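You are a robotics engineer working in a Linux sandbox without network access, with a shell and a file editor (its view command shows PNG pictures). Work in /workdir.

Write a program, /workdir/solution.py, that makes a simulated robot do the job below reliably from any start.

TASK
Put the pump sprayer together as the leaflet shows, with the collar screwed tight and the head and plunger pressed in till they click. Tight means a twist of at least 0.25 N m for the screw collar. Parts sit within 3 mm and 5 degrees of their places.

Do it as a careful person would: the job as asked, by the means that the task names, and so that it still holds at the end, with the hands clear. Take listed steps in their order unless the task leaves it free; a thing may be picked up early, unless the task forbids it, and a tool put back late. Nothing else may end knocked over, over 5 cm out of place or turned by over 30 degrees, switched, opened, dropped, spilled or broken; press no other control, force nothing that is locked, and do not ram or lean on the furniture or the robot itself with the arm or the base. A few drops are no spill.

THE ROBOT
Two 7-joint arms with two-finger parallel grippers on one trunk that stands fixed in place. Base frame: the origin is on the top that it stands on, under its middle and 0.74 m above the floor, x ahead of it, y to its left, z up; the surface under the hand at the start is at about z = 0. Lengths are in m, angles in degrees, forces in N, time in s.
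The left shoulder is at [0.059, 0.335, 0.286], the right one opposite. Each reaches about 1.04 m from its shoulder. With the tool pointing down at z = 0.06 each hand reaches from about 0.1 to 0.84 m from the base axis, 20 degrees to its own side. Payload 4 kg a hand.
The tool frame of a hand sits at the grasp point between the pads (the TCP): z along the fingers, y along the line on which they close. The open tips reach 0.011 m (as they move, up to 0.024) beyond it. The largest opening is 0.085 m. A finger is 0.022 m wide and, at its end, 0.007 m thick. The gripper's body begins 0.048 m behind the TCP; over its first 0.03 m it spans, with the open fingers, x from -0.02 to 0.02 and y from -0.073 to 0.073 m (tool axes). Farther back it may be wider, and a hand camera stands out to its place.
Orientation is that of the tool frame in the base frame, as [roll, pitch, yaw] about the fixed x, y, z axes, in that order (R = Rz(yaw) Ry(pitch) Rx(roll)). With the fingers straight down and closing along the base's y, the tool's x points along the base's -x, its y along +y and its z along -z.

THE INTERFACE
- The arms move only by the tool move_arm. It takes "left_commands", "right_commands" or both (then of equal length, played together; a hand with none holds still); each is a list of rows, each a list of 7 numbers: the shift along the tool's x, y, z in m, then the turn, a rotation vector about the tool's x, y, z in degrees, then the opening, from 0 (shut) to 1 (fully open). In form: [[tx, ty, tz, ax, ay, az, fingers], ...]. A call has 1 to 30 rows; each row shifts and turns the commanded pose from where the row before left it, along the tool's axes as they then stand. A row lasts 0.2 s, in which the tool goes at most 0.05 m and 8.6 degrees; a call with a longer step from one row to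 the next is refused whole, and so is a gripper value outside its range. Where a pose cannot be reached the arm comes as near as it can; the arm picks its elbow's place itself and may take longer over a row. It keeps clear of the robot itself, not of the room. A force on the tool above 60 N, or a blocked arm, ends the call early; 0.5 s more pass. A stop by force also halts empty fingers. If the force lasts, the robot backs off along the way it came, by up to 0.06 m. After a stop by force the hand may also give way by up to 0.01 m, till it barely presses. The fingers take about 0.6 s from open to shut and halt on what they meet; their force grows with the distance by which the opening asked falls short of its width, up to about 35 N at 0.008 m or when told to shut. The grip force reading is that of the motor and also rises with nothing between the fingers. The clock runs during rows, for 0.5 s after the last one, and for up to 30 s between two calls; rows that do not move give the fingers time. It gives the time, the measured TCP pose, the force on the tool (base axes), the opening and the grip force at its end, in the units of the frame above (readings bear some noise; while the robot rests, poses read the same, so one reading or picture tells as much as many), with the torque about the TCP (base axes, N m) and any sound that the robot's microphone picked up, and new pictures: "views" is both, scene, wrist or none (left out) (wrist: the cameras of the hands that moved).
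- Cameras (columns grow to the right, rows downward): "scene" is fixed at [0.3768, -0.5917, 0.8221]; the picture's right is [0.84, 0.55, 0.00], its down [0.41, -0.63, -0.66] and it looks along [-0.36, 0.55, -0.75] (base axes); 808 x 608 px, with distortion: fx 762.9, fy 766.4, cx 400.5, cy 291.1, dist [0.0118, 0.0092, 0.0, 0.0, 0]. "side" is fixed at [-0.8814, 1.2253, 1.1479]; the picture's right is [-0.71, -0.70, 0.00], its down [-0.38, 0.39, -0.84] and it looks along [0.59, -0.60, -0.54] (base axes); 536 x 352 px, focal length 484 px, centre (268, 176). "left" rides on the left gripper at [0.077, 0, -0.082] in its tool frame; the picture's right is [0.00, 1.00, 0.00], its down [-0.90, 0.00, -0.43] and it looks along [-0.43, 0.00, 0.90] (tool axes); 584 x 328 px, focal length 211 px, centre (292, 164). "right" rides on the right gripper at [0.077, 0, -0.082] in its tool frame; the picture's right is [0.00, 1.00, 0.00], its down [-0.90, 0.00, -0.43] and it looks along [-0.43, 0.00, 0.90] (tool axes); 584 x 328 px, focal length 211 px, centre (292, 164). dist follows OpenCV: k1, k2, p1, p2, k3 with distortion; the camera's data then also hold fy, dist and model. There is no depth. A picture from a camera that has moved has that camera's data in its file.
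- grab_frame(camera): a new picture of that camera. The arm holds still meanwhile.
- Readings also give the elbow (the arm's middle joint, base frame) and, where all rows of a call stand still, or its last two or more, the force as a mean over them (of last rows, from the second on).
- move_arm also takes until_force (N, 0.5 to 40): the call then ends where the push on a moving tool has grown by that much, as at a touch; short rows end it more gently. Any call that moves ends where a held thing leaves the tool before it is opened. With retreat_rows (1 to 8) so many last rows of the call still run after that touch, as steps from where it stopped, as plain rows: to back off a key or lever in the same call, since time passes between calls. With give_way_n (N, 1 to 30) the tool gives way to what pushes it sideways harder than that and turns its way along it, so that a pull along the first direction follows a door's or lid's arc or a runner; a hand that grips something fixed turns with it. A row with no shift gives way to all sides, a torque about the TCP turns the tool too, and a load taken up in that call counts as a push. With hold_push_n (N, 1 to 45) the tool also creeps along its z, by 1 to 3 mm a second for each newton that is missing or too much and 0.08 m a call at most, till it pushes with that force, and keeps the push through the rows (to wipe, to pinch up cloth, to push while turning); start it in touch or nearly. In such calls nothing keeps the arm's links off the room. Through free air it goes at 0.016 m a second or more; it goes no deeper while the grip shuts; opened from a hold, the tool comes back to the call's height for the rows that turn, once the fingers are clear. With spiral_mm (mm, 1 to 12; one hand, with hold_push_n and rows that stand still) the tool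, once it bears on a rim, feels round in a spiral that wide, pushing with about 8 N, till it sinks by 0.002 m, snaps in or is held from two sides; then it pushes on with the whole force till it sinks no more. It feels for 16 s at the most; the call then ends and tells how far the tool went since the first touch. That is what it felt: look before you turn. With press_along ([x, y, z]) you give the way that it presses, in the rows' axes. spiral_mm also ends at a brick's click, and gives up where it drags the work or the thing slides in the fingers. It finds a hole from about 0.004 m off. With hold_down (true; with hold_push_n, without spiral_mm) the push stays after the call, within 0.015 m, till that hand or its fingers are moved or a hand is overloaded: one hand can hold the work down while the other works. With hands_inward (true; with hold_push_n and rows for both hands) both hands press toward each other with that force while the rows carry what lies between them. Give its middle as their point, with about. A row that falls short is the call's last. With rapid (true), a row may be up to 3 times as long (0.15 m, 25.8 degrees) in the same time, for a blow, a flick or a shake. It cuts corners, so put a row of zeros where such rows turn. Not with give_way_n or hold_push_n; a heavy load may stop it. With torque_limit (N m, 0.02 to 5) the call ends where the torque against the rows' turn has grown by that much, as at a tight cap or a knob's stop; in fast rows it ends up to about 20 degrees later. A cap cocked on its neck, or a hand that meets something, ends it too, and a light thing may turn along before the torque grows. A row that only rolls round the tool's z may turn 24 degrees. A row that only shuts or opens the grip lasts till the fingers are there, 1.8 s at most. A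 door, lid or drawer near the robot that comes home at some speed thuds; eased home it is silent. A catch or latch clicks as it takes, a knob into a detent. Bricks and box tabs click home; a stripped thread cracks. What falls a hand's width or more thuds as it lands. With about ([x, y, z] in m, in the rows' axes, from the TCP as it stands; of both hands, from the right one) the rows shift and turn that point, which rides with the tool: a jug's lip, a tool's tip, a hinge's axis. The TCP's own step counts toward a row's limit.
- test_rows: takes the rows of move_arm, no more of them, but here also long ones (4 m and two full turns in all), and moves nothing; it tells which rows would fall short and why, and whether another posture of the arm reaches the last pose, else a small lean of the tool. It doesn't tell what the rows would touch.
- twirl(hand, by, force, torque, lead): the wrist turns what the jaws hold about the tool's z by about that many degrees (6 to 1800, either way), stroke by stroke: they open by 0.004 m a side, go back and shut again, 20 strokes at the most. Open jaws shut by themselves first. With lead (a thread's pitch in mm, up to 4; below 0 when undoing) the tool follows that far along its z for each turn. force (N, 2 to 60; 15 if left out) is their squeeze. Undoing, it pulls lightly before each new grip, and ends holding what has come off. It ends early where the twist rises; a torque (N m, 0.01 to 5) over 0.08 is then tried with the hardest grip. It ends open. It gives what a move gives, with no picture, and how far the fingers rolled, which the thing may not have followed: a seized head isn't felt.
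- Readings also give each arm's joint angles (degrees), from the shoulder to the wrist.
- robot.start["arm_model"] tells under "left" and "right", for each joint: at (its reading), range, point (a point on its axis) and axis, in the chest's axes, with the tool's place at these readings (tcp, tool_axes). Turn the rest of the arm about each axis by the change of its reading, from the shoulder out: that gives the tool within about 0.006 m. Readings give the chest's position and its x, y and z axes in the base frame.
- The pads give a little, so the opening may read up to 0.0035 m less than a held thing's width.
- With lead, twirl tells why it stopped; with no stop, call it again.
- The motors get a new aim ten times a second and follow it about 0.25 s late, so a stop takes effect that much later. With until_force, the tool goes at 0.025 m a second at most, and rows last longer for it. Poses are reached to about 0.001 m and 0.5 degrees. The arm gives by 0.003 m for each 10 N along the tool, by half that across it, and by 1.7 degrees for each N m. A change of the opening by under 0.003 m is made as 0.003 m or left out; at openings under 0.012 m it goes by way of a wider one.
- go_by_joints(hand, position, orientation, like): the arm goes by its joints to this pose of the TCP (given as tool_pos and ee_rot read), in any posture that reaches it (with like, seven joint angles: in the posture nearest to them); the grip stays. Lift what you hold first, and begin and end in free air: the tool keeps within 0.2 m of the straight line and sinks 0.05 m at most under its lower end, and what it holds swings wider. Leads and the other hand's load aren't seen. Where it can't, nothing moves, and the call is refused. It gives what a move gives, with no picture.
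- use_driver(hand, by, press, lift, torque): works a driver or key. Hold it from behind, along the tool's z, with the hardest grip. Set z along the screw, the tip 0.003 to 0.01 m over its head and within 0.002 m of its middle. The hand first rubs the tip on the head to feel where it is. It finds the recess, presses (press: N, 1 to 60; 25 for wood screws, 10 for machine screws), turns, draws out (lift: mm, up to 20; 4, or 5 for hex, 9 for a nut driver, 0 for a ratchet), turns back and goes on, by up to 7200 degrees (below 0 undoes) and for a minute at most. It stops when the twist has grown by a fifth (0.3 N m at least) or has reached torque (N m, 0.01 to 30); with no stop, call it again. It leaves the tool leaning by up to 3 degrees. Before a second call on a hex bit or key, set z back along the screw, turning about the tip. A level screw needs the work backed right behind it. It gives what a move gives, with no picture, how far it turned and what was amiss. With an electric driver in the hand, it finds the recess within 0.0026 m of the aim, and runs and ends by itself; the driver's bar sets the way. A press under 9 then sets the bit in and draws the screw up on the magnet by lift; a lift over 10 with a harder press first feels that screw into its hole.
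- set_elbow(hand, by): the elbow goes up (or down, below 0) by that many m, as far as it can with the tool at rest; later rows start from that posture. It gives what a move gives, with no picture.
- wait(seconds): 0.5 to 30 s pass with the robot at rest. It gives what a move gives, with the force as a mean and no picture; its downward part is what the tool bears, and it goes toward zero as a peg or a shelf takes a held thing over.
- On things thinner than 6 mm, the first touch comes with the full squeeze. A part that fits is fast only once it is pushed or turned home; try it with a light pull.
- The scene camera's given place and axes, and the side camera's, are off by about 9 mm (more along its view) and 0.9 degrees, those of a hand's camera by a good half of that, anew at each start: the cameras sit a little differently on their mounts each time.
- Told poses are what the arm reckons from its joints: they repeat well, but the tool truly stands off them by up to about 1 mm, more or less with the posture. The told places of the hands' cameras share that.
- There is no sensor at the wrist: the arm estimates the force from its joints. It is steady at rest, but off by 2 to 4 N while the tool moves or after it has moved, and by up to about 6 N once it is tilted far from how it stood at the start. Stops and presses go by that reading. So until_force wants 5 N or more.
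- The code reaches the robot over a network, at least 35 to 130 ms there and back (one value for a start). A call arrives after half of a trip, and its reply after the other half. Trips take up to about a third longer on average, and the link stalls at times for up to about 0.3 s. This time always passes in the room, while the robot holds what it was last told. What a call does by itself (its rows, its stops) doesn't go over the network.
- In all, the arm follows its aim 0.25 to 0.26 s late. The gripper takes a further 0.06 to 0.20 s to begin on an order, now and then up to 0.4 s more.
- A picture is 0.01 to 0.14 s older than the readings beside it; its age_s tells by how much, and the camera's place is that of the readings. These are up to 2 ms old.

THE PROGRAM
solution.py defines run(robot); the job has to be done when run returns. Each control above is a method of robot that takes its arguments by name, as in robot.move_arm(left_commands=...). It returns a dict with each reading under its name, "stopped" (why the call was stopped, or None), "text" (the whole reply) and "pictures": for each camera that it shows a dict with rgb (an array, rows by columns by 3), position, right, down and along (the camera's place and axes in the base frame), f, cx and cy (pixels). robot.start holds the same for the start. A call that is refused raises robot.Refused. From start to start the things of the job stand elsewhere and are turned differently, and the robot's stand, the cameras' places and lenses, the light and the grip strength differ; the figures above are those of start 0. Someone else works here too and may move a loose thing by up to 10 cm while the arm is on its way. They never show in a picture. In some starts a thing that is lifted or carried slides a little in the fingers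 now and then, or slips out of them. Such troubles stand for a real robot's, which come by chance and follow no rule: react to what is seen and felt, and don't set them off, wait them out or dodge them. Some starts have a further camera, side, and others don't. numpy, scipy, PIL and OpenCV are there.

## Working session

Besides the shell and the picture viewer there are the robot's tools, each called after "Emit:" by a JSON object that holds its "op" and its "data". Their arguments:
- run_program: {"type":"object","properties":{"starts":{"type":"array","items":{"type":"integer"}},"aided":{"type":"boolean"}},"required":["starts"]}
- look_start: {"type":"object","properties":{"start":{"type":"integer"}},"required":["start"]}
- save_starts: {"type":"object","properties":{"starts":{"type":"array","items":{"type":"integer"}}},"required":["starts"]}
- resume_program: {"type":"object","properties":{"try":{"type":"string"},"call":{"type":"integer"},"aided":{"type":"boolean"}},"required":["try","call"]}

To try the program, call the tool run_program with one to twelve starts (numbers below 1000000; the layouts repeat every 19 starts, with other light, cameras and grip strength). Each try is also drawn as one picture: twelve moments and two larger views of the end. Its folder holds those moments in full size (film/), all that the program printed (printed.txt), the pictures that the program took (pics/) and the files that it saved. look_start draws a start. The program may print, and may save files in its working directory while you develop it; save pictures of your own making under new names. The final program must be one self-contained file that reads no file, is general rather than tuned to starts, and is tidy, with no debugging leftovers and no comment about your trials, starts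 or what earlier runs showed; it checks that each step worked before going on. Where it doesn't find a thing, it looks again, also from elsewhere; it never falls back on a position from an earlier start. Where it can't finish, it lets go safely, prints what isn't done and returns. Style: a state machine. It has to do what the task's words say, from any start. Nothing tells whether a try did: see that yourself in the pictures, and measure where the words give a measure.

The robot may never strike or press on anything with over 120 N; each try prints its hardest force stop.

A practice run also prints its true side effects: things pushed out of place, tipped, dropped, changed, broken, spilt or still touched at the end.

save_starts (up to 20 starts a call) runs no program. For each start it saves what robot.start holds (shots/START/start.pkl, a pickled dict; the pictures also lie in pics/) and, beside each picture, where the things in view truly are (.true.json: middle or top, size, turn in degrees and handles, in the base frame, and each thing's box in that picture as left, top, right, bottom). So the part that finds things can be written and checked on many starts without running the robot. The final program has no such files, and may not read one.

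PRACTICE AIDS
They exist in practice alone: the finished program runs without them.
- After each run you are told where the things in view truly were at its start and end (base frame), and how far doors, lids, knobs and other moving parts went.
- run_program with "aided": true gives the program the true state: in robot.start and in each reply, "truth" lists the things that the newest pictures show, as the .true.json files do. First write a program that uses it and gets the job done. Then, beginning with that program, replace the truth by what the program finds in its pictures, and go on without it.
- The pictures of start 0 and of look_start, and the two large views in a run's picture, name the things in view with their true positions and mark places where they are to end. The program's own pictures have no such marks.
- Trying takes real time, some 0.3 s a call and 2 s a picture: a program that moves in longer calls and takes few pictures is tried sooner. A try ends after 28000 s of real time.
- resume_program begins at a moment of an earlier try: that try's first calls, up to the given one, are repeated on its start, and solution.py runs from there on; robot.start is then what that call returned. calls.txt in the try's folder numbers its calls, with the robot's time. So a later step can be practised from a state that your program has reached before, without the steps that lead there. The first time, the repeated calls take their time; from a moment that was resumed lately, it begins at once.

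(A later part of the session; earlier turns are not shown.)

```bash
cd /workdir; cat dev/p/60_*
```

```text
# ---------------------------------------------------------------- the state machine

LOOKOUTS = tuple(pointing_down((x, y, 0.36), heading) for x, y, heading in (
    (0.22, 0.0, 0), (0.2, 0.0, 150), (0.25, 0.17, 60), (0.25, -0.17, -60), (0.36, 0.0, -100), (0.36, 0.0, 100)))
ALL_SIDES = (-120, 0, 120)
RACK_LEVEL = [(Block("wood", (-1, -1, 0), (1, 1, 0.129)), frame())]   # hides what hangs inside the rack
BARREL_HOLE = shift(x=0.06)     # in the rack, from the plunger's hole
PATIENCE = 70           # the effort spent on one part, in states and costs of setbacks, before the work is given up
REMEDIES = 2            # how often something is tried again before the part is taken afresh
SEATED = 0.0025         # how far a part may stand above its seat
LEVEL = 4.0             # how far it may be tilted there


class Assembly:
    """Each state is a method that does its work, checks it and returns the next state.

    survey -> calibrate_other_hand -> (approach -> take -> lift -> carry -> aim -> fit -> check) per part -> finish.
    From check a part may go to press, level, tighten or loosen and is then checked again.
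    A setback leads to recover, and from there to another try at the bottle, to put_back or to a search for the part.
    A fallen part goes through inspect, and through lay_down if it lies so that it cannot be put in at once.
    When the patience is spent, give_up frees the hand and the work ends.
    """

    def __init__(self, robot):
        self.link = Link(robot)
        self.arms = [Arm(self.link, side) for side in ("left", "right")]
        self.arm = self.arms[1]
        self.table = Table()
        self.necks = {}                 # the bottle's pose as each arm reckons it
        self.stores = {}                # where the parts waited at first
        self.close_views = []           # of the bottle by the arm at work, since it was last touched
        self.done = 0                   # how many parts are in place
        self.fast = set()               # the parts that have clicked home or are screwed tight
        self.handle = SEAL.handle       # where the part is taken,
        self.grasp = frame()            # with the tool at this pose in its frame
        self.blocked = []               # the arms and tool poses with which a part could not be taken
        self.taken = self.grip = None   # the held part in the tool's frame: as it was taken, and as last seen
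        self.target = None              # the part's pose with its top face at the height of the neck
        self.remedies = 0               # tried since the part was last taken or let go

    def run(self):
        state, effort = self.survey, collections.Counter()
        while state:
            effort[self.part] += 1
            ending = state in (self.give_up, self.finish)
            try:
                state = self.give_up if effort[self.part] > PATIENCE and not ending else state()
            except Setback as setback:
                print(f"{state.__name__} ({self.part.name}): {setback}")
                effort[self.part] += setback.cost
                if isinstance(setback, Blocked) and state in (self.approach, self.take):
                    self.blocked.append((self.arm, self.table[self.part.name] @ self.grasp))
                state = None if ending else self.recover
        left = ", ".join(part.name for part in STEPS[self.done:])
        print(f"Not done: {left}." if left else "The sprayer is assembled.")

    # ------------------------------------------------------------ what the states share

    @property
    def part(self):
        return STEPS[min(self.done, len(STEPS) - 1)]

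    @property
    def holding(self):
        return self.grip is not None and self.arm.width > 0.3 * self.handle.width and self.arm.reading("grip_force") > 5

    @property
    def errand(self):
        """The state that follows once the part is lifted."""
        return self.carry if self.handle is self.part.handle else self.lay_down

    def space(self, arm=None, without=None):
        """An arm's room; for the idle arm, as it will be once the arm at work is parked."""
        arm = arm or self.arm
        other = self.other(arm)
        joints = other.chain.posture(other.rest) if other is self.arm else other.joints
        return Space(arm, other, joints, self.table, without)

    def other(self, arm):
        return self.arms[1 - self.arms.index(arm)]

    def use(self, arm):
        if arm is not self.arm:
            travel(self.space(), self.arm.rest)
            self.arm, self.close_views = arm, []
            if arm in self.necks:
                self.table["bottle"] = self.necks[arm]

    def plans(self, place, direct=True):
        spaces = [self.space(arm, self.part) for arm in self.arms]
        if direct:
            return direct_plans(spaces, self.arm, self.part, place, self.on_axis("bottle", 0))
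        return laying_plans(spaces, self.arm, self.part, place)

    def look_for(self, name, finder, views, enough, fewest=1):
        """Puts a thing on the map, looking from one place after another until the finder's score is enough."""
        lookouts = [pose for pose in LOOKOUTS if self.arm.chain.posture(pose) is not None]
        while True:
            fit, pose = finder(views) if len(views) >= fewest else (0.0, None)
            if fit > (enough if lookouts else SEEN):
                self.table[name] = pose
                return
            if not lookouts:
                raise DeadEnd(f"the {name} is nowhere to be seen")
            self.arm.set_opening(FULL_OPENING)
            travel(self.space(), lookouts.pop(0))
            views.insert(0, self.arm.look())

    def look_round(self, point, spins):
        """Views from over a point, with the hand turned to each of these angles."""
        space, views = self.space(), []
        poses = viewpoints(space, point, spins)
        if len(poses) < 2:
            raise DeadEnd("there is no room to look at it")
        self.arm.set_opening(FULL_OPENING)
        for pose in poses:
            travel(space, pose)
            views.append(self.arm.look())
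        return views

    def sweep(self):
        axis = self.table["bottle"][:2, 3]
        return [view for height in (0.32, 0.2) for view in self.look_round((*axis, height), ALL_SIDES)]

    def close_up(self):
        if not self.close_views:
            top = max(pose[2, 3] for pose in self.table.values() if gap(pose, self.table["bottle"]) < 0.03)
            self.close_views = self.look_round((*self.table["bottle"][:2, 3], top + 0.045), (-90, 90))
        return self.close_views

    def on_axis(self, name, height):
        """The upright pose on a thing's axis, so high over the neck, turned as the head has to be."""
        return frame((*self.table[name][:2, 3], NECK_HEIGHT + height), self.table["nest"][:3, :3])

    def seat(self):
        return self.on_axis("bottle", COLLAR_TIGHT if self.part is COLLAR and COLLAR in self.fast else self.part.seat)

    def measure_host(self):
        """Measures the axis that the part goes on, as the arm at work reckons it; tells whether it was seen."""
        name = self.part.host
        pose, shifts = self.table[name], grid((0, 0.004, 5e-4), (1, 0.004, 5e-4))
        fit, pose = follow(self.close_up(), SHAPES[name], pose, frame(pose[:3, 3]), [shifts],
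                           (0.003, 0.003, 0.001, 0, 0, 0), self.table.covers(name))
        if fit > SEEN:
            self.table[name] = pose
        return fit > SEEN

    def relocate(self, reach):
        """Looks at the part again and tells how far it is from where it was thought to be."""
        name = self.part.name
        fit, pose = locate(self.arm.look(), name, self.table[name], reach, self.table.covers(name))
        if fit < SEEN:
            raise Setback("it is not where it was last seen")
        shifted, self.table[name] = gap(pose, self.table[name]), pose
        return shifted

    def check_hold(self):
        if not self.holding:
            raise Setback("it has slipped out of the fingers")

    def carry_to(self, goal):
        travel(self.space(without=self.part), goal, balls_at(self.part, self.grip))
        self.check_hold()

    def tool_at(self, height):
        """The tool's pose that has the held part's top face so high over the neck."""
        return raised(self.target, height) @ np.linalg.inv(self.grip)

    def hangs(self, pose):
        """Whether the part, at this pose, has yet to pass its last edge."""
        return pose[2, 3] - NECK_HEIGHT > self.part.gates[-1] - 0.005

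    def is_fast(self):
        """Whether the part is screwed tight or has been heard to click home."""
        if self.part.clicks and any(word in sound for sound in self.link.sounds for word in ("snap", "click")):
            self.fast.add(self.part)
        self.link.sounds.clear()
        return self.part in self.fast

    def let_go(self):
        self.grip = None
        self.arm.set_opening(self.handle.opening)
        check_free(self.arm.rise(LOOK_HEIGHT))

    # ------------------------------------------------------------ the states

    def survey(self):
        """Finds everything on the table with one hand's camera, and calibrates that camera."""
        for arm in self.arms:
            check_free(arm.rise(max(0.0, 0.38 - arm.pose[2, 3])))
        self.use(self.other(self.arm))
        table, views = self.table, []

        def look_for_fixture(name, shape, point, headings):
            covers = table.covers(name)
            self.look_for(name, lambda views: find_heading(views, shape, point, headings, covers), views, SURE)

        def look_for_part(part, more_covers=(), cells=CELLS, enough=SURE):
            covers = [*table.covers(part.name), *more_covers]
            self.look_for(part.name, lambda views: search(views, part.name, part.stored, covers, cells), views, enough)

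        table.clear()
        self.look_for("bottle", lambda views: search(views[:1], "bottle", NECK_HEIGHT, []), views, SEEN)
        views += self.sweep()
        table.update(calibrate(views, table, ["bottle"]))
        self.look_for("leaflet", find_leaflet, views, SEEN)
        look_for_fixture("nest", SHAPES["nest"], table["bottle"][:3, 3], range(45, 135, 2))
        for part in (SEAL, COLLAR, HEAD):
            look_for_part(part)
        look_for_part(PLUNGER, RACK_LEVEL)
        look_for_fixture("rack", RACK_TOP, table["plunger"][:3, 3] * (1, 1, 0), range(0, 360, 2))
        look_for_part(BARREL, cells=(table["rack"] @ BARREL_HOLE)[None, :3, 3], enough=SEEN)
        table["barrel"][:3, :3] = table["rack"][:3, :3]
        table["board"] = raised(table["head"], -HEAD.stored)
        table.update(calibrate(views, table, LANDMARKS))
        self.necks = {self.arm: table["bottle"]}
        return self.calibrate_other_hand

    def calibrate_other_hand(self):
        self.use(self.other(self.arm))
        self.table.update(calibrate(self.sweep(), self.table, LANDMARKS))
        self.necks[self.arm] = self.table["bottle"]
        self.stores = {part: self.table[part.name] for part in STEPS}
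        return self.approach

    def search(self):
        """Looks for a part that has been moved or has slipped out of the fingers."""
        part, name = self.part, self.part.name
        covers = self.table.covers(name)

        def finder(views):
            stored = np.mean(sorted(locate(view, name, self.stores[part], 0.005, covers)[0] for view in views)[-2:])
            found = [(stored + DOUBT, self.stores[part]), sighting(views[:2], part, self.seat(), covers)]
            if highest(found)[0] < SURE:
                found.append(find_loose(views, part, covers, CELLS, SURE))
            return highest(found)

        self.look_for(name, finder, [], SURE, fewest=2)
        self.close_views = []
        if gap(self.table[name], self.table["bottle"]) < 0.02:
            return self.check
        fallen = self.table[name] is not self.stores[part] and (self.taken is not None or tilt(self.table[name]) > 1)
        return self.inspect if fallen else self.approach

    def inspect(self):
        """Looks closely at a part that has fallen, from several sides, to see how it lies."""
        part, name = self.part, self.part.name
        middle = middle_of(part, self.table[name])
        inward = unit((OPEN_AIR - middle) * (1, 1, 0))
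        options = itertools.product((middle + 0.115 * UP + aside * inward for aside in (0, 0.05, 0.1, 0.2)),
                                    (self.arm, self.other(self.arm)))
        over, arm = max(options, key=lambda pair: len(viewpoints(self.space(pair[1]), pair[0], ALL_SIDES)))
        self.use(arm)
        views = self.look_round(over, ALL_SIDES)
        fit, pose = find_loose(views, part, self.table.covers(name), cells_near(frame(middle), 0.13), 1.0)
        if fit < SEEN:
            raise DeadEnd("it is not where it seemed to be")
        self.table[name] = pose
        return self.approach

    def approach(self):
        """Chooses an arm and a grasp, and hovers over the part for a closer look."""
        part, place = self.part, self.table[self.part.name]
        for arm, self.handle, self.grasp in itertools.chain(self.plans(place), self.plans(place, direct=False)):
            if all(arm is not other or angle_between(pose, place @ self.grasp) > 25 for other, pose in self.blocked):
                break
        else:
            self.blocked = []
            raise DeadEnd("there is no way to take it")
        self.use(arm)
        if part.host != "bottle" and not self.measure_host():
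            print(f"approach ({part.name}): the {part.host} is not as it was left")
            self.done, self.close_views = self.done - 1, []
            return self.check
        self.arm.set_opening(self.handle.opening)
        travel(self.space(), raised(place @ self.grasp, LOOK_HEIGHT))
        return self.take if self.relocate(0.012) < 0.005 else self.approach

    def take(self):
        """Lowers the open fingers round the part, makes sure that it is still there and grips it."""
        part, arm = self.part, self.arm
        goal = self.table[part.name] @ self.grasp
        check_free(arm.line(raised(goal, 0.032), step=0.02))
        if arm.feel(goal, 10):
            raise Blocked("the fingers have met something")
        if self.relocate(0.005) > 0.003:
            raise Setback("it has moved")
        arm.set_opening(0.0)
        self.taken = self.grip = self.handle.squared(np.linalg.inv(arm.pose) @ self.table[part.name])
        self.remedies = 0
        if not self.holding:
            raise Setback("the fingers closed on nothing")
        return self.lift

    def lift(self):
        """Draws the part straight up, feeling for the way out if its lower end catches under a rim."""
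        arm = self.arm
        clear = arm.pose[2, 3] + lift_from(self.part, self.table[self.part.name])
        for _ in range(REMEDIES):
            caught = arm.feel(raised(arm.pose, clear - arm.pose[2, 3]), 12)
            self.check_hold()
            if not caught:
                return self.errand
            arm.press(8, 3, way=UP, spiral_mm=3)
        print(f"lift ({self.part.name}): it is caught")
        return self.put_back

    def lay_down(self):
        """Sets a part that lay awkwardly down on a free spot, so that it can be taken the right way."""
        arm, space, load = self.arm, self.space(without=self.part), balls_at(self.part, self.grip)
        ways = itertools.islice(layings(space, self.part, self.grip, self.handle.opening), 16)
        goals = [goal for goal in ways if space.route(arm.joints, raised(goal, 0.04), arm.width, load)]
        if not goals:
            raise Setback("there is no place to lay it down")
        goal = next((goal for goal in goals if any(self.plans(goal @ self.grip))), goals[0])
        self.carry_to(raised(goal, 0.04))
        arm.feel(goal, 6)
        self.table[self.part.name] = arm.pose @ self.grip
        self.let_go()
        return self.inspect

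    def carry(self):
        """Brings the part over the bottle and sees how it sits in the fingers there."""
        part, arm = self.part, self.arm
        self.target = best_placing(self.space(without=part), part, np.linalg.inv(self.grip),
                                   self.on_axis(part.host, 0), arm.joints[6])
        if self.target is None:
            raise Setback("there is no way to place it")
        self.carry_to(self.tool_at(part.gates[0] + 0.025))
        if part is not SEAL:
            fit, grip = track(arm.look(), part, self.taken)
            self.grip = grip if fit > SEEN else self.taken
        return self.aim

    def aim(self):
        """Brings the part to just over its hole; one that takes a hard push must be seen to be still in line."""
        part, arm = self.part, self.arm
        self.close_views = []
        check_free(arm.line(self.tool_at(part.gates[0] + 0.012), step=0.007))
        arm.feel(self.tool_at(part.gates[0] + 0.004), 7)
        self.check_hold()
        if part.clicks and self.remedies < REMEDIES:
            fit, grip = track(arm.look(), part, self.grip)
            if fit > SEEN and (angle_between(grip, self.grip) > 1.5 or gap(grip, self.grip) > 0.0015):
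                raise Setback("it has slid in the fingers")
        return self.fit

    def fit(self):
        """Lowers the part into its place, feeling for the hole if an edge catches, and pushes it home."""
        part, arm = self.part, self.arm
        for height in (*(gate + 0.004 for gate in part.gates[1:]), part.seat - 0.004):
            if part is COLLAR and height < part.gates[1]:
                self.target[:2, 3] = self.table["bottle"][:2, 3]    # once over the barrel, it has to meet the thread
            if arm.feel(self.tool_at(height), 7):
                break
        self.check_hold()
        if part is not SEAL:
            for _ in part.gates:
                if self.hangs(arm.pose @ self.grip):
                    arm.press(part.push, 3, spiral_mm=4 * (1 + self.remedies))
            if self.hangs(arm.pose @ self.grip):
                raise Setback("it does not find its hole")
            proud = (arm.pose @ self.grip)[2, 3] - self.seat()[2, 3]
            home = self.is_fast() if part.clicks else proud <= SEATED
            if not home:
                arm.press(part.push, 8)
        self.table[part.name] = arm.pose @ self.grip
        self.remedies = 0
        self.let_go()
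        return self.check

    def check(self):
        """Measures how the part sits on the bottle and decides what it still needs."""
        part, seat = self.part, self.seat()
        fit, pose = sighting(self.close_up(), part, seat, self.table.covers(part.name))
        if fit < SEEN:
            raise Setback("it is not on the bottle")
        self.table[part.name] = pose
        proud = pose[2, 3] - seat[2, 3]
        seated = proud < SEATED and tilt(pose) < LEVEL
        if self.is_fast():
            if not seated and part is COLLAR:
                return self.loosen
            if not seated and self.remedies < REMEDIES:
                return self.press
        elif part is not SEAL and self.hangs(pose):
            return self.approach
        elif part.clicks:               # it sticks by now, so a pull on it would lift the bottle
            askew = part is HEAD and abs(pose[2, 0]) > math.sin(math.radians(1.2))
            return self.give_up if self.remedies >= 5 * REMEDIES else self.level if askew else self.press
        elif not seated:
            return self.press if self.remedies < REMEDIES else self.approach
        elif part is COLLAR:
            past_thread = proud < -0.006
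            return self.approach if past_thread or self.remedies >= REMEDIES else self.tighten
        self.done, self.remedies, self.blocked, self.taken = self.done + 1, 0, [], None
        return self.approach if self.done < len(STEPS) else self.finish

    def touch(self, spot, width):
        """Sets both fingertips down on a spot of the part, so far apart and side by side across its slope."""
        arm, top = self.arm, self.table[self.part.name]
        spot = moved(top, spot)
        along = bearing(top[:3, 0]) if self.part is HEAD else bearing(top[:3, 2]) + 90
        ahead = bearing(spot - arm.chain.shoulder)
        goal = pointing_down(spot, ahead + wrapped(along - ahead, 180)) @ shift(z=-fingertip(width))
        self.remedies += 1
        self.close_views = []
        arm.set_opening(width)
        travel(self.space(), raised(goal, 0.03))
        arm.feel(raised(goal, -0.005), 6)

    def press(self):
        """Presses on the part's top face, drawing a cocked part's high side in to the hole."""
        part, arm = self.part, self.arm
        self.touch((0, 0, 0), part.handle.width - 0.013)
        for _ in range(5):
            before = arm.pose[2, 3]
            arm.press(1.5 * part.push, 8, way=unit(self.table[part.name][:3, 2] * (2, 2, -1)))
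            if self.is_fast() or before - arm.pose[2, 3] < 0.001:
                break
        arm.rise(0.04)
        return self.check

    def level(self):
        """Eases the high end of a jammed head down to the level: its lance, or its handle beside the trigger."""
        slope = self.table["head"][2, 0]
        lever, width = (0.036, 0.0) if slope > 0 else (-0.04, 0.016)
        self.touch((lever, 0, -0.005), width)
        height = self.arm.pose[2, 3] - lever * slope - 0.001    # the pads and the nest give by so much
        for force in range(10, 70, 5):
            if self.arm.pose[2, 3] > height:
                self.arm.press(min(force, 45), 3)
        self.arm.rise(0.04)
        return self.check

    def twirl_collar(self, degrees, calls):
        """Turns the collar stroke by stroke; tells whether the twist rose to the torque that was set."""
        arm, top = self.arm, self.table["collar"][:3, 3]
        goal = frame(top) @ COLLAR.handle.grasp(bearing(top - arm.chain.shoulder), 0)
        self.remedies += 1
        self.close_views = []
        self.handle = COLLAR.handle
        arm.set_opening(self.handle.opening)
        travel(self.space(), raised(goal, LOOK_HEIGHT))
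        check_free(arm.line(raised(goal, 0.025), step=0.02))
        if arm.feel(goal, 10):
            raise Blocked("the fingers have met something")
        torque = TIGHTENING if degrees > 0 else 2 * TIGHTENING
        replies = (self.link.call("twirl", hand=arm.side, by=degrees, force=25, torque=torque,
                                  lead=math.copysign(THREAD_PITCH, degrees)) for _ in range(calls))
        tight = any("rose to the torque" in (reply["stopped"] or "") for reply in replies)
        self.let_go()
        return tight

    def tighten(self):
        if self.twirl_collar(1500, 3):
            self.fast.add(COLLAR)
        return self.check

    def loosen(self):
        """Undoes a collar that went tight before it was down, so that its thread can start afresh."""
        self.twirl_collar(-720, 1)
        self.fast.remove(COLLAR)
        return self.check

    def recover(self):
        """Backs off after a setback and takes up the work from what the hand holds."""
        if not self.stores:
            return self.survey
        if not self.holding:
            self.let_go()
            return self.search
        held = self.arm.pose @ self.grip
        if gap(held, self.table["bottle"]) < 0.03:
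            self.arm.feel(raised(self.arm.pose, NECK_HEIGHT + self.part.gates[0] + 0.025 - held[2, 3]), 20)
        self.remedies += 1
        return self.errand if self.remedies <= REMEDIES else self.put_back

    def put_back(self):
        """Returns the held part to where it was taken from."""
        arm, goal = self.arm, self.table[self.part.name] @ np.linalg.inv(self.grip)
        if gap(arm.pose, goal) > 0.015:
            self.carry_to(raised(goal, lift_from(self.part, self.table[self.part.name])))
        if arm.feel(goal, 7) and arm.pose[2, 3] - goal[2, 3] > 0.01:
            arm.press(8, 3, spiral_mm=6)
            arm.feel(raised(arm.pose, goal[2, 3] - arm.pose[2, 3]), 7)
        self.let_go()
        return self.search

    def give_up(self):
        if self.holding:
            self.put_back()
        else:
            self.let_go()
        return self.finish

    def finish(self):
        travel(self.space(), self.arm.rest)


def run(robot):
    Assembly(robot).run()
```

```bash
cd /workdir; export OMP_NUM_THREADS=1; python dev/notes.py 054_start619 | head -80; echo ------; python dev/notes.py 054_start622 | head -80; ls runs/054_start619 runs/054_start619/pics | head -80
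```

```text
22 65s cpu21 l seal survey est [0.167 0.168 0.006] t0 0.66 0.87 0.97 1.0 0.91 0.79 0.81 0.82 0.48 
40 148s cpu7 r seal calibrate_other_hand est [0.167 0.168 0.006] t0 
44 163s cpu2 r seal approach est [0.167 0.169 0.006] t0 
48 168s cpu0 r seal take est [0.167 0.169 0.006] t0 
49 170s cpu0 r seal lift est [0.167 0.168 0.045] t0 
53 176s cpu0 r seal carry est [0.21 0.   0.16] t0 
55 178s cpu0 r seal aim est [ 0.209 -0.001  0.139] t0 
58 182s cpu0 r seal fit est [0.21  0.001 0.134] t0 
63 203s cpu1 r seal check est [ 0.21 -0.    0.13] t13 0.83 
68 216s cpu0 r seal press est [ 0.21 -0.    0.13] t13 
73 234s cpu1 r seal check est [0.21 0.   0.13] t13 0.85 
78 247s cpu0 r seal press est [0.21 0.   0.13] t13 
83 265s cpu1 r seal check est [0.21  0.    0.131] t13 0.87 
86 278s cpu2 r seal approach est [0.209 0.    0.131] t13 
90 284s cpu0 r seal take est [0.212 0.005 0.131] t14 the fingers closed on nothing
92 287s cpu0 r seal recover est [0.21  0.    0.131] t13 
110 356s cpu25 r seal search est [0.21  0.    0.131] t13 0.04 0.37 0.04 0.21 0.04 0.18 0.04 0.14 0.04 0.18 the seal is nowhere to be seen
112 365s cpu0 r seal recover est [0.21  0.    0.131] t13 
130 430s cpu21 r seal search est [0.21  0.    0.131] t13 0.04 0.37 0.04 0.21 0.04 0.19 0.04 0.14 0.04 0.2 the seal is nowhere to be seen
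132 439s cpu0 r seal recover est [0.21  0.    0.131] t13 
138 458s cpu1 r seal search est [0.299 0.005 0.006] t0 0.04 0.63 
149 491s cpu4 r seal inspect est [0.299 0.005 0.014] t24 0.67 
149 491s cpu2 r seal approach est [0.299 0.005 0.014] t24 there is no way to take it
151 500s cpu0 r seal give_up est [0.299 0.005 0.014] t24 
155 510s cpu0 r seal finish est [0.299 0.005 0.014] t24 
------
22 64s cpu22 l seal survey est [0.129 0.229 0.006] t0 0.75 0.7 0.97 1.0 0.92 0.76 0.79 0.78 0.52 
41 150s cpu7 r seal calibrate_other_hand est [0.13  0.229 0.006] t0 
45 168s cpu2 r seal approach est [0.131 0.231 0.006] t0 
49 174s cpu0 r seal take est [0.131 0.231 0.006] t0 
50 176s cpu0 r seal lift est [0.132 0.231 0.046] t0 
50 176s cpu0 r seal carry est [0.132 0.231 0.046] t0 the right arm has no free way
50 176s cpu0 r seal recover est [0.132 0.231 0.046] t0 
50 176s cpu0 r seal carry est [0.132 0.231 0.046] t0 the right arm has no free way
50 176s cpu0 r seal recover est [0.132 0.231 0.046] t0 
50 176s cpu0 r seal carry est [0.132 0.231 0.046] t0 the right arm has no free way
50 176s cpu0 r seal recover est [0.132 0.231 0.046] t0 
53 182s cpu0 r seal put_back est [0.131 0.231 0.006] t0 
54 183s cpu0 r seal search est [0.131 0.231 0.006] t0 the right arm has no free way
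56 185s cpu0 r seal recover est [0.131 0.231 0.006] t0 the right arm fell short
58 187s cpu0 r seal recover est [0.131 0.231 0.006] t0 the right arm fell short
60 189s cpu0 r seal recover est [0.131 0.231 0.006] t0 the right arm fell short
62 190s cpu0 r seal recover est [0.131 0.231 0.006] t0 the right arm fell short
64 192s cpu0 r seal recover est [0.131 0.231 0.006] t0 the right arm fell short
66 194s cpu0 r seal recover est [0.131 0.231 0.006] t0 the right arm fell short
68 195s cpu0 r seal recover est [0.131 0.231 0.006] t0 the right arm fell short
70 197s cpu0 r seal recover est [0.131 0.231 0.006] t0 the right arm fell short
72 199s cpu0 r seal recover est [0.131 0.231 0.006] t0 the right arm fell short
74 200s cpu0 r seal recover est [0.131 0.231 0.006] t0 the right arm fell short
76 202s cpu0 r seal recover est [0.131 0.231 0.006] t0 the right arm fell short
78 204s cpu0 r seal recover est [0.131 0.231 0.006] t0 the right arm fell short
80 206s cpu0 r seal recover est [0.131 0.231 0.006] t0 the right arm fell short
82 207s cpu0 r seal recover est [0.131 0.231 0.006] t0 the right arm fell short
84 209s cpu0 r seal recover est [0.131 0.231 0.006] t0 the right arm fell short
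86 211s cpu0 r seal recover est [0.131 0.231 0.006] t0 the right arm fell short
88 212s cpu0 r seal recover est [0.131 0.231 0.006] t0 the right arm fell short
90 214s cpu0 r seal recover est [0.131 0.231 0.006] t0 the right arm fell short
92 216s cpu0 r seal recover est [0.131 0.231 0.006] t0 the right arm fell short
94 217s cpu0 r seal recover est [0.131 0.231 0.006] t0 the right arm fell short
96 219s cpu0 r seal recover est [0.131 0.231 0.006] t0 the right arm fell short
98 221s cpu0 r seal recover est [0.131 0.231 0.006] t0 the right arm fell short
100 222s cpu0 r seal recover est [0.131 0.231 0.006] t0 the right arm fell short
102 224s cpu0 r seal recover est [0.131 0.231 0.006] t0 the right arm fell short
104 226s cpu0 r seal recover est [0.131 0.231 0.006] t0 the right arm fell short
106 228s cpu0 r seal recover est [0.131 0.231 0.006] t0 the right arm fell short
108 229s cpu0 r seal recover est [0.131 0.231 0.006] t0 the right arm fell short
110 231s cpu0 r seal give_up est [0.131 0.231 0.006] t0 the right arm fell short
runs/054_start619:
calls.txt
film
film.png
log.pkl
notes.pkl
pics
printed.txt
solution.py

runs/054_start619/pics:
000_left.json
000_left.png
000_right.json
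000_right.png
000_scene.json
000_scene.png
000_side.json
000_side.png
012_left.json
012_left.png
016_left.json
016_left.png
019_left.json
019_left.png
022_left.json
022_left.png
025_left.json
025_left.png
028_left.json
028_left.png
031_left.json
031_left.png
041_right.json
041_right.png
044_right.json
044_right.png
047_right.json
047_right.png
051_right.json
051_right.png
054_right.json
054_right.png
057_right.json
057_right.png
062_right.json
062_right.png
066_right.json
066_right.png
082_right.json
082_right.png
085_right.json
085_right.png
094_right.json
094_right.png
097_right.json
097_right.png
106_right.json
106_right.png
109_right.json
109_right.png
112_right.json
112_right.png
116_right.json
116_right.png
123_right.json
123_right.png
126_right.json
126_right.png
130_right.json
130_right.png
133_right.json
133_right.png
137_right.json
137_right.png
141_right.json
141_right.png
146_right.json
146_right.png
150_right.json
```

```bash
cd /workdir; cat dev/trace.py dev/pic.py dev/calls.py dev/sim.py; diff -r dev/p_v4 dev/p
```

```text
# ---- development wrapper
import pickle, traceback, time as _time
LOG=[];NOTES=[]
def pack(r):
    r={k:v for k,v in r.items() if k not in('text',)}
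    if r.get('pictures'): r['pictures']={k:{**{a:b for a,b in p.items() if a!='rgb'},'png':cv2.imencode('.png',p['rgb'])[1].tobytes()} for k,p in r['pictures'].items()}
    return r
class Spy:
    def __init__(s,robot): s._r=robot;s.start=robot.start;s.Refused=robot.Refused;s.tag=''
    def __getattr__(s,n):
        def f(**kw):
            try:r=getattr(s._r,n)(**kw)
            except s.Refused as e: LOG.append((s.tag,n,kw,{'refused':str(e)}));raise
            LOG.append((s.tag,n,kw,pack(r)))
            return {k:v for k,v in r.items() if k!='truth'}
        return f
STATES='survey calibrate_other_hand search approach take carry aim fit check press tighten loosen recover give_up finish lift put_back inspect lay_down set_down turn_over straighten level'.split()
def _wrap(name):
    fn=getattr(Assembly,name)
    def g(self):
        spy=self.link.robot;spy.tag=self.part.name+':'+name;part=self.part;t=_time.process_time();err=None
        try: return fn(self)
        except Setback as e: err=str(e);raise
        finally:
            NOTES.append(dict(i=len(LOG),state=name,part=part.name,err=err,table={k:v.copy() for k,v in self.table.items()},grip=None if self.grip is None else self.grip.copy(),taken=None if self.taken is None else self.taken.copy(),arm=self.arm.side,
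                mounts={a.side:a.camera.mount.copy() for a in self.arms if a.camera},gains={a.side:a.camera.gains for a in self.arms if a.camera},cpu=_time.process_time()-t,time=self.link.readings.get('time'),scores=SCORES[:]));SCORES.clear()
    g.__name__=name;setattr(Assembly,name,g)
for _n in STATES:
    if hasattr(Assembly,_n):_wrap(_n)
SCORES=[]
def _rec(name):
    fn=globals()[name]
    def g(*a,**k):
        r=fn(*a,**k);SCORES.append((name,round(float(r[0]),2)));return r
    globals()[name]=g
for _n in('sighting','track','search','find_loose','find_leaflet',"find_heading"):_rec(_n)
_mh=Assembly.measure_host
def _mh2(self):
    global follow
    f=follow;_rec('follow')
    try: return _mh(self)
    finally: follow=f
Assembly.measure_host=_mh2
def run(robot):
    spy=Spy(robot)
    try: Assembly(spy).run()
    finally:
        pickle.dump((pack(robot.start),LOG),open('log.pkl','wb'));pickle.dump(NOTES,open('notes.pkl','wb'))
"""pic.py RUN[,RUN] tags cols scale [x0 x1 y0 y1]"""
import pickle,sys,numpy as np,cv2
sys.path.insert(0,'/workdir/dev');from mont import mont
ims=[]
for run in sys.argv[1].split(','):
  st,log=pickle.load(open(f'/workdir/runs/{run}/log.pkl','rb'))
  for i,(t,n,kw,r) in enumerate(log):
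    if any(p in t or p==str(i+1) for p in sys.argv[2].split(',')):
        for k,p in (r.get('pictures') or {}).items():
            im=cv2.imdecode(np.frombuffer(p['png'],np.uint8),1)[...,::-1]
            if len(sys.argv)>5:x0,x1,y0,y1=map(int,sys.argv[5:9]);im=im[y0:y1,x0:x1]
            k=float(sys.argv[4]);im=cv2.resize(im,None,fx=k,fy=k,interpolation=cv2.INTER_CUBIC if k>=1 else cv2.INTER_AREA)
            cv2.putText(im,f"s{run.split('start')[1]} {i+1} {t}",(3,13),0,0.45,(0,255,255),1,cv2.LINE_AA);ims.append(im)
mont(ims,'/workdir/v/a.png',int(sys.argv[3]))
exec(open('/workdir/dev/notes.py').read().split("if __name__")[0])
st,log,N=load(sys.argv[1]);a,b=int(sys.argv[2]),int(sys.argv[3])
for i in range(a,b):
    t,n,kw,r=log[i]
    side='left' if 'left_commands' in kw or kw.get('hand')=='left' else 'right'
    if 'refused' in r: print(i+1,t,n,r);continue
    tr=[(x['name'][:8],x['centre'],x['tilt']) for x in r.get('truth') or [] if len(sys.argv)>4 and sys.argv[4] in x['name']]
    print(i+1,t,n,{k:v for k,v in kw.items() if 'comm' not in k and k not in('like','orientation','position','press_along')},r.get('time'),r.get(side+'_tool_pos'),r.get(side+'_force'),r.get(side+'_wrist_torque'),(r.get('stopped') or '')[:50],r.get('heard') or '',tr)
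"""offline stand-ins: an Assembly with the table of a logged run"""
exec(open('/workdir/dev/notes.py').read().split("if __name__")[0])
class Stub:
    class Refused(Exception):pass
    def __init__(s,start):s.start=start
def assembly(run,k=1):
    st,log,N=load(run);A=Assembly(Stub(st));n=N[k]
    A.link.readings=[x[3] for x in log[:n['i']] if 'left_tool_pos' in x[3]][-1]
    A.table=Table(n['table']);A.arm=A.arms[n['arm']=='right'];A.stores={p:N[1]['table'][p.name] for p in STEPS}
    for a in A.arms:
        c=Camera.__new__(Camera);c.mount=c.told_mount=N[1]['mounts'][a.side];c.gains=N[1]['gains'][a.side];a.camera=c
    return A,st,log,N
def logview(A,r):
    side,p=list(r['pictures'].items())[0];p=dict(p,rgb=cv2.imdecode(np.frombuffer(p['png'],np.uint8),1))
    return View(p,A.arms[side=='right'].camera,toolpose(r,side),r[side+'_gripper_width'])
diff -r dev/p_v4/15_parts.py dev/p/15_parts.py
12a13
>     play: float = 0.022     # between it and the open fingers
16c17
<         return self.width + 0.022
---
>         return self.width + self.play
59c60
< SEAL = Part("seal", "bottle", Handle(shift(z=-0.003), 0.040, 0.005),
---
> SEAL = Part("seal", "bottle", Handle(shift(z=-0.003), 0.040, 0.005, play=0.012),
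diff -r dev/p_v4/30_plan.py dev/p/30_plan.py
28c28,29
<             solids.box(self["rack"], (-0.046, -0.033, 0), (0.102, 0.033, 0.13))
---
>             solids.box(self["rack"], (-0.044, -0.04, 0), (0.104, 0.04, 0.009))
>             solids.box(self["rack"], (-0.04, -0.028, 0), (0.098, 0.028, 0.131))
67c68
<                         clearance(self.things, poses, hand) - 0.005 - caution,
---
>                         clearance(self.things, poses, hand) - 0.002 - 1.25 * caution,
diff -r dev/p_v4/45_vision.py dev/p/45_vision.py
23,24c23,26
<     return {"red": tinted(4, 20, 0.4), "yellow": tinted(82, 15, 0.4), "green": tinted(118, 18, 0.3),
<             "wood": tinted(54, 14, 0.25), "white": plain * ramp(light, 0.95, 1.25),
---
>     burnt = tinted(75, 20, 0.15) * ramp(rgb[..., 0] / rgb.max(), 0.94, 0.98)    # overexposed wood or yellow
>     return {"red": tinted(4, 20, 0.4), "green": tinted(118, 18, 0.3),
>             "yellow": np.maximum(tinted(82, 15, 0.4), burnt), "wood": np.maximum(tinted(54, 14, 0.25), burnt),
>             "white": plain * ramp(light, 0.95, 1.25),
diff -r dev/p_v4/50_finding.py dev/p/50_finding.py
173,178c173,180
<     spin = 2.0 if part is HEAD else 0.0
<     fit, still = follow([view], shape, held, about, [], (4e-4, 3e-4, 3e-4, 0.3, 0.3, spin / 4))
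<     shifts, tilts = grid((0, 0.015, 7e-4), (2, 0.03, 7e-4)), grid((3, 9, 0.4), (4, 16, 0.4))
<     slid = [follow([view], shape, held, about, stages, (0.003, 5e-4, 0.01, 1.5, 1.5, spin))
<             for stages in ((shifts, tilts), (tilts, shifts), (grid((5, 7 * spin, 0.5)), grid((2, 0.03, 5e-4)), tilts))]
<     fit, pose = highest([(fit + DOUBT, still), *slid])
---
>     if part is HEAD:    # its long arms show every turn plainly
>         found, turns, leeway = [], grid((4, 16, 0.4), (5, 14, 0.5)), (0.003, 5e-4, 0.01, 0.5, 8, 8)
>     else:
>         fit, still = follow([view], shape, held, about, [], (4e-4, 3e-4, 3e-4, 0.3, 0.3, 0))
>         found, turns, leeway = [(fit + DOUBT, still)], grid((3, 9, 0.4), (4, 16, 0.4)), (0.003, 5e-4, 0.01, 1.5, 1.5, 0)
>     shifts, drops = grid((0, 0.015, 7e-4), (2, 0.03, 7e-4)), grid((2, 0.03, 5e-4))
>     fit, pose = highest(found + [follow([view], shape, held, about, stages, leeway)
>                                  for stages in ((shifts, turns), (turns, shifts), (drops, turns))])
diff -r dev/p_v4/60_machine.py dev/p/60_machine.py
97c97
<     def look_for(self, name, finder, views, fewest=1, enough=SEEN):
---
>     def look_for(self, name, finder, views, enough, fewest=1):
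197c197,198
<             self.look_for(name, lambda views: find_heading(views, shape, point, headings, table.covers(name)), views)
---
>             covers = table.covers(name)
>             self.look_for(name, lambda views: find_heading(views, shape, point, headings, covers), views, SURE)
199,201c200,202
<         def look_for_part(part, more_covers, cells):
<             covers = table.covers(part.name) + more_covers
<             self.look_for(part.name, lambda views: search(views, part.name, part.stored, covers, cells), views)
---
>         def look_for_part(part, more_covers=(), cells=CELLS, enough=SURE):
>             covers = [*table.covers(part.name), *more_covers]
>             self.look_for(part.name, lambda views: search(views, part.name, part.stored, covers, cells), views, enough)
204c205
<         self.look_for("bottle", lambda views: search(views[:1], "bottle", NECK_HEIGHT, []), views)
---
>         self.look_for("bottle", lambda views: search(views[:1], "bottle", NECK_HEIGHT, []), views, SEEN)
207c208
<         self.look_for("leaflet", find_leaflet, views)
---
>         self.look_for("leaflet", find_leaflet, views, SEEN)
210,211c211,212
<             look_for_part(part, [], CELLS)
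<         look_for_part(PLUNGER, RACK_LEVEL, CELLS)
---
>             look_for_part(part)
>         look_for_part(PLUNGER, RACK_LEVEL)
213c214
<         look_for_part(BARREL, [], (table["rack"] @ BARREL_HOLE)[None, :3, 3])
---
>         look_for_part(BARREL, cells=(table["rack"] @ BARREL_HOLE)[None, :3, 3], enough=SEEN)
239c240
<         self.look_for(name, finder, [], fewest=2, enough=SURE)
---
>         self.look_for(name, finder, [], SURE, fewest=2)
431c432
<         for force in range(10, 43, 4):
---
>         for force in range(10, 70, 5):
433c434
<                 self.arm.press(force, 3)
---
>                 self.arm.press(min(force, 45), 3)
```

```bash
cd /workdir; export OMP_NUM_THREADS=1; python dev/calls.py 054_start619 41 94 | cut -c1-260; python dev/pic.py 054_start619 seal:approach,seal:take,seal:check 3 1.0
```

```text
42 seal:approach go_by_joints {'hand': 'right'} 160.8 [0.1598, 0.1697, 0.1867] [-0.1, 0.3, 0.0] [0.08, -0.06, -0.11]   []
43 seal:approach move_arm {} 162.2 [0.1606, 0.1689, 0.0865] [0.1, 0.2, 0.1] [0.1, -0.02, -0.1]   []
44 seal:approach move_arm {'views': 'wrist'} 163.0 [0.1605, 0.1691, 0.0869] [0.4, 0.0, -0.1] [0.11, 0.04, -0.09]   []
45 seal:take move_arm {} 164.1 [0.1593, 0.1704, 0.059] [-1.2, -0.8, 0.0] [0.17, -0.15, -0.05]   []
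46 seal:take move_arm {'until_force': 10} 166.0 [0.1599, 0.1693, 0.0264] [-0.4, -0.1, 0.1] [0.05, -0.05, -0.01]   []
47 seal:take move_arm {'views': 'wrist'} 166.8 [0.1599, 0.1695, 0.0268] [-0.5, 0.0, 0.1] [0.04, -0.05, -0.01]   []
48 seal:take move_arm {} 168.3 [0.1599, 0.1702, 0.0279] [-1.2, -0.1, 2.3] [0.23, -0.16, 0.07]   []
49 seal:lift move_arm {'until_force': 12} 170.5 [0.16, 0.1694, 0.067] [-1.1, -0.7, 0.7] [0.29, -0.06, -0.06]   []
50 seal:carry move_arm {} 171.8 [0.1433, 0.1732, 0.1039] [-0.3, -0.7, 0.0] [0.18, -0.05, -0.1]   []
51 seal:carry move_arm {} 172.9 [0.1427, 0.1731, 0.1446] [-0.2, -0.3, 0.8] [0.13, -0.01, -0.15]   []
52 seal:carry go_by_joints {'hand': 'right'} 174.8 [0.2031, 0.002, 0.2217] [-0.4, 1.1, 0.7] [-0.13, -0.03, -0.14]   []
53 seal:carry move_arm {} 175.8 [0.2036, 0.0025, 0.182] [-1.1, 0.1, -0.2] [0.02, -0.1, -0.08]   []
54 seal:aim move_arm {} 176.8 [0.2034, 0.0026, 0.1693] [-0.6, 1.1, 0.9] [-0.01, -0.05, 0.0]   []
55 seal:aim move_arm {'until_force': 7} 177.7 [0.203, 0.0017, 0.1605] [0.0, 1.0, 1.5] [-0.04, 0.04, -0.21]   []
56 seal:fit move_arm {'until_force': 7} 179.0 [0.2033, 0.0029, 0.1564] [0.8, -0.3, 1.4] [0.1, 0.14, -0.09] stopped in row 4 (right hand): the force on the to  []
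57 seal:fit move_arm {} 180.6 [0.2033, 0.0029, 0.1568] [0.9, -0.8, 1.2] [0.21, 0.23, -0.06]   []
58 seal:fit move_arm {} 181.8 [0.2031, 0.002, 0.2166] [-0.4, -1.0, 2.0] [0.27, 0.1, -0.04]   []
59 seal:check move_arm {} 183.2 [0.2032, 0.002, 0.2163] [-0.5, -1.3, 2.0] [0.27, 0.07, 0.0]   []
60 seal:check go_by_joints {'hand': 'right'} 191.4 [0.21, -0.0001, 0.1851] [-0.4, -0.8, 0.4] [0.15, -0.08, -0.07]   []
61 seal:check move_arm {'views': 'wrist'} 192.2 [0.2099, -0.0001, 0.1853] [-0.2, -0.8, 0.4] [0.16, -0.05, -0.07]   []
62 seal:check go_by_joints {'hand': 'right'} 202.1 [0.21, -0.0001, 0.1854] [0.4, 0.2, -0.3] [-0.05, 0.09, -0.1]   []
63 seal:check move_arm {'views': 'wrist'} 202.8 [0.2101, -0.0002, 0.1854] [0.2, 0.9, 0.1] [-0.07, 0.1, -0.12]   []
64 seal:press move_arm {} 204.6 [0.2101, -0.0002, 0.1853] [0.2, 0.8, 0.2] [-0.06, 0.1, -0.12]   []
65 seal:press go_by_joints {'hand': 'right'} 210.3 [0.2093, 0.0005, 0.19] [0.3, 0.4, -0.1] [0.06, 0.06, -0.13]   []
66 seal:press move_arm {'until_force': 6} 212.3 [0.2091, 0.0006, 0.1651] [0.3, -0.6, 2.3] [0.19, -0.02, 0.0] stopped in row 7 (right hand): the force on the to  []
67 seal:press move_arm {'hold_push_n': 12.0} 214.5 [0.2086, 0.0009, 0.1648] [1.8, -3.9, 10.8] [0.06, 0.02, 0.03]   []
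68 seal:press move_arm {} 215.7 [0.2075, 0.0012, 0.2002] [0.3, 0.4, -1.0] [-0.01, 0.12, -0.13]   []
69 seal:check move_arm {} 217.2 [0.2075, 0.0012, 0.2003] [0.3, 0.4, -0.9] [0.0, 0.12, -0.13]   []
70 seal:check go_by_joints {'hand': 'right'} 222.9 [0.2094, -0.0002, 0.1811] [-0.2, 0.3, 0.2] [0.01, -0.02, -0.15]   []
71 seal:check move_arm {'views': 'wrist'} 223.7 [0.2094, -0.0001, 0.1811] [-0.3, 0.4, 0.2] [-0.01, -0.02, -0.15]   []
72 seal:check go_by_joints {'hand': 'right'} 233.5 [0.2098, -0.0001, 0.1806] [0.1, -0.8, 0.9] [0.14, -0.04, -0.14]   []
73 seal:check move_arm {'views': 'wrist'} 234.3 [0.2098, -0.0001, 0.1806] [0.2, -1.0, 0.9] [0.18, -0.03, -0.15]   []
74 seal:press move_arm {} 236.1 [0.2097, -0.0003, 0.181] [0.3, -0.4, 0.7] [0.12, 0.02, -0.2]   []
75 seal:press go_by_joints {'hand': 'right'} 241.3 [0.2084, 0.0007, 0.1898] [0.3, -0.9, 0.6] [0.23, 0.06, -0.03]   []
76 seal:press move_arm {'until_force': 6} 243.3 [0.2083, 0.0003, 0.1654] [0.6, 0.7, 1.8] [-0.17, 0.0, -0.03] stopped in row 7 (right hand): the force on the to  []
77 seal:press move_arm {'hold_push_n': 12.0} 245.5 [0.2081, 0.001, 0.1652] [1.8, -2.6, 12.2] [-0.4, -0.19, -0.06]   []
78 seal:press move_arm {} 246.6 [0.2067, 0.0016, 0.201] [-0.3, 0.1, -1.0] [0.03, 0.0, -0.22]   []
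79 seal:check move_arm {} 248.2 [0.2068, 0.0017, 0.2009] [-0.3, 0.1, -1.0] [0.03, 0.0, -0.22]   []
80 seal:check go_by_joints {'hand': 'right'} 253.7 [0.2101, -0.0002, 0.1812] [1.1, 0.4, 0.4] [-0.03, 0.26, -0.12]   []
81 seal:check move_arm {'views': 'wrist'} 254.5 [0.21, -0.0001, 0.1813] [1.1, 0.4, 0.5] [-0.03, 0.25, -0.12]   []
82 seal:check go_by_joints {'hand': 'right'} 264.4 [0.2098, 0.0004, 0.1809] [0.2, 0.5, 0.9] [0.03, 0.06, -0.09]   []
83 seal:check move_arm {'views': 'wrist'} 265.1 [0.2098, 0.0004, 0.1809] [0.2, 0.4, 0.9] [0.04, 0.05, -0.08]   []
84 seal:approach move_arm {} 268.6 [0.2096, 0.0002, 0.1811] [-0.1, 0.7, 0.0] [-0.02, -0.03, -0.12]   []
85 seal:approach go_by_joints {'hand': 'right'} 277.4 [0.2067, 0.0018, 0.211] [-0.2, 1.0, 0.1] [-0.12, -0.01, -0.12]   []
86 seal:approach move_arm {'views': 'wrist'} 278.2 [0.2067, 0.0017, 0.211] [-0.2, 1.0, 0.1] [-0.13, -0.01, -0.13]   []
87 seal:take move_arm {} 279.4 [0.2065, 0.0014, 0.1829] [0.5, -0.5, 0.1] [0.13, 0.07, -0.06]   []
88 seal:take move_arm {'until_force': 10} 281.3 [0.2058, 0.0013, 0.1517] [0.2, -0.4, 0.5] [0.09, 0.06, 0.0]   []
89 seal:take move_arm {'views': 'wrist'} 282.1 [0.2058, 0.0015, 0.1517] [0.2, -0.3, 0.5] [0.08, 0.06, 0.01]   []
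90 seal:take move_arm {} 283.6 [0.2086, 0.0057, 0.1581] [5.3, 3.4, 11.7] [0.1, -0.17, -0.08]   []
91 seal:recover move_arm {} 286.0 [0.2092, 0.0069, 0.1598] [1.0, 1.0, 3.0] [-0.06, 0.03, -0.2]   []
92 seal:recover move_arm {} 287.1 [0.2062, 0.0022, 0.2118] [0.2, -1.1, -1.3] [0.22, 0.05, -0.16]   []
93 seal:search move_arm {} 288.3 [0.2061, 0.0022, 0.2118] [0.2, -0.8, -1.3] [0.19, 0.04, -0.16]   []
94 seal:search go_by_joints {'hand': 'right'} 295.8 [0.2203, 0.0, 0.3599] [0.1, 0.4, 0.2] [-0.01, 0.08, -0.18]   []
```

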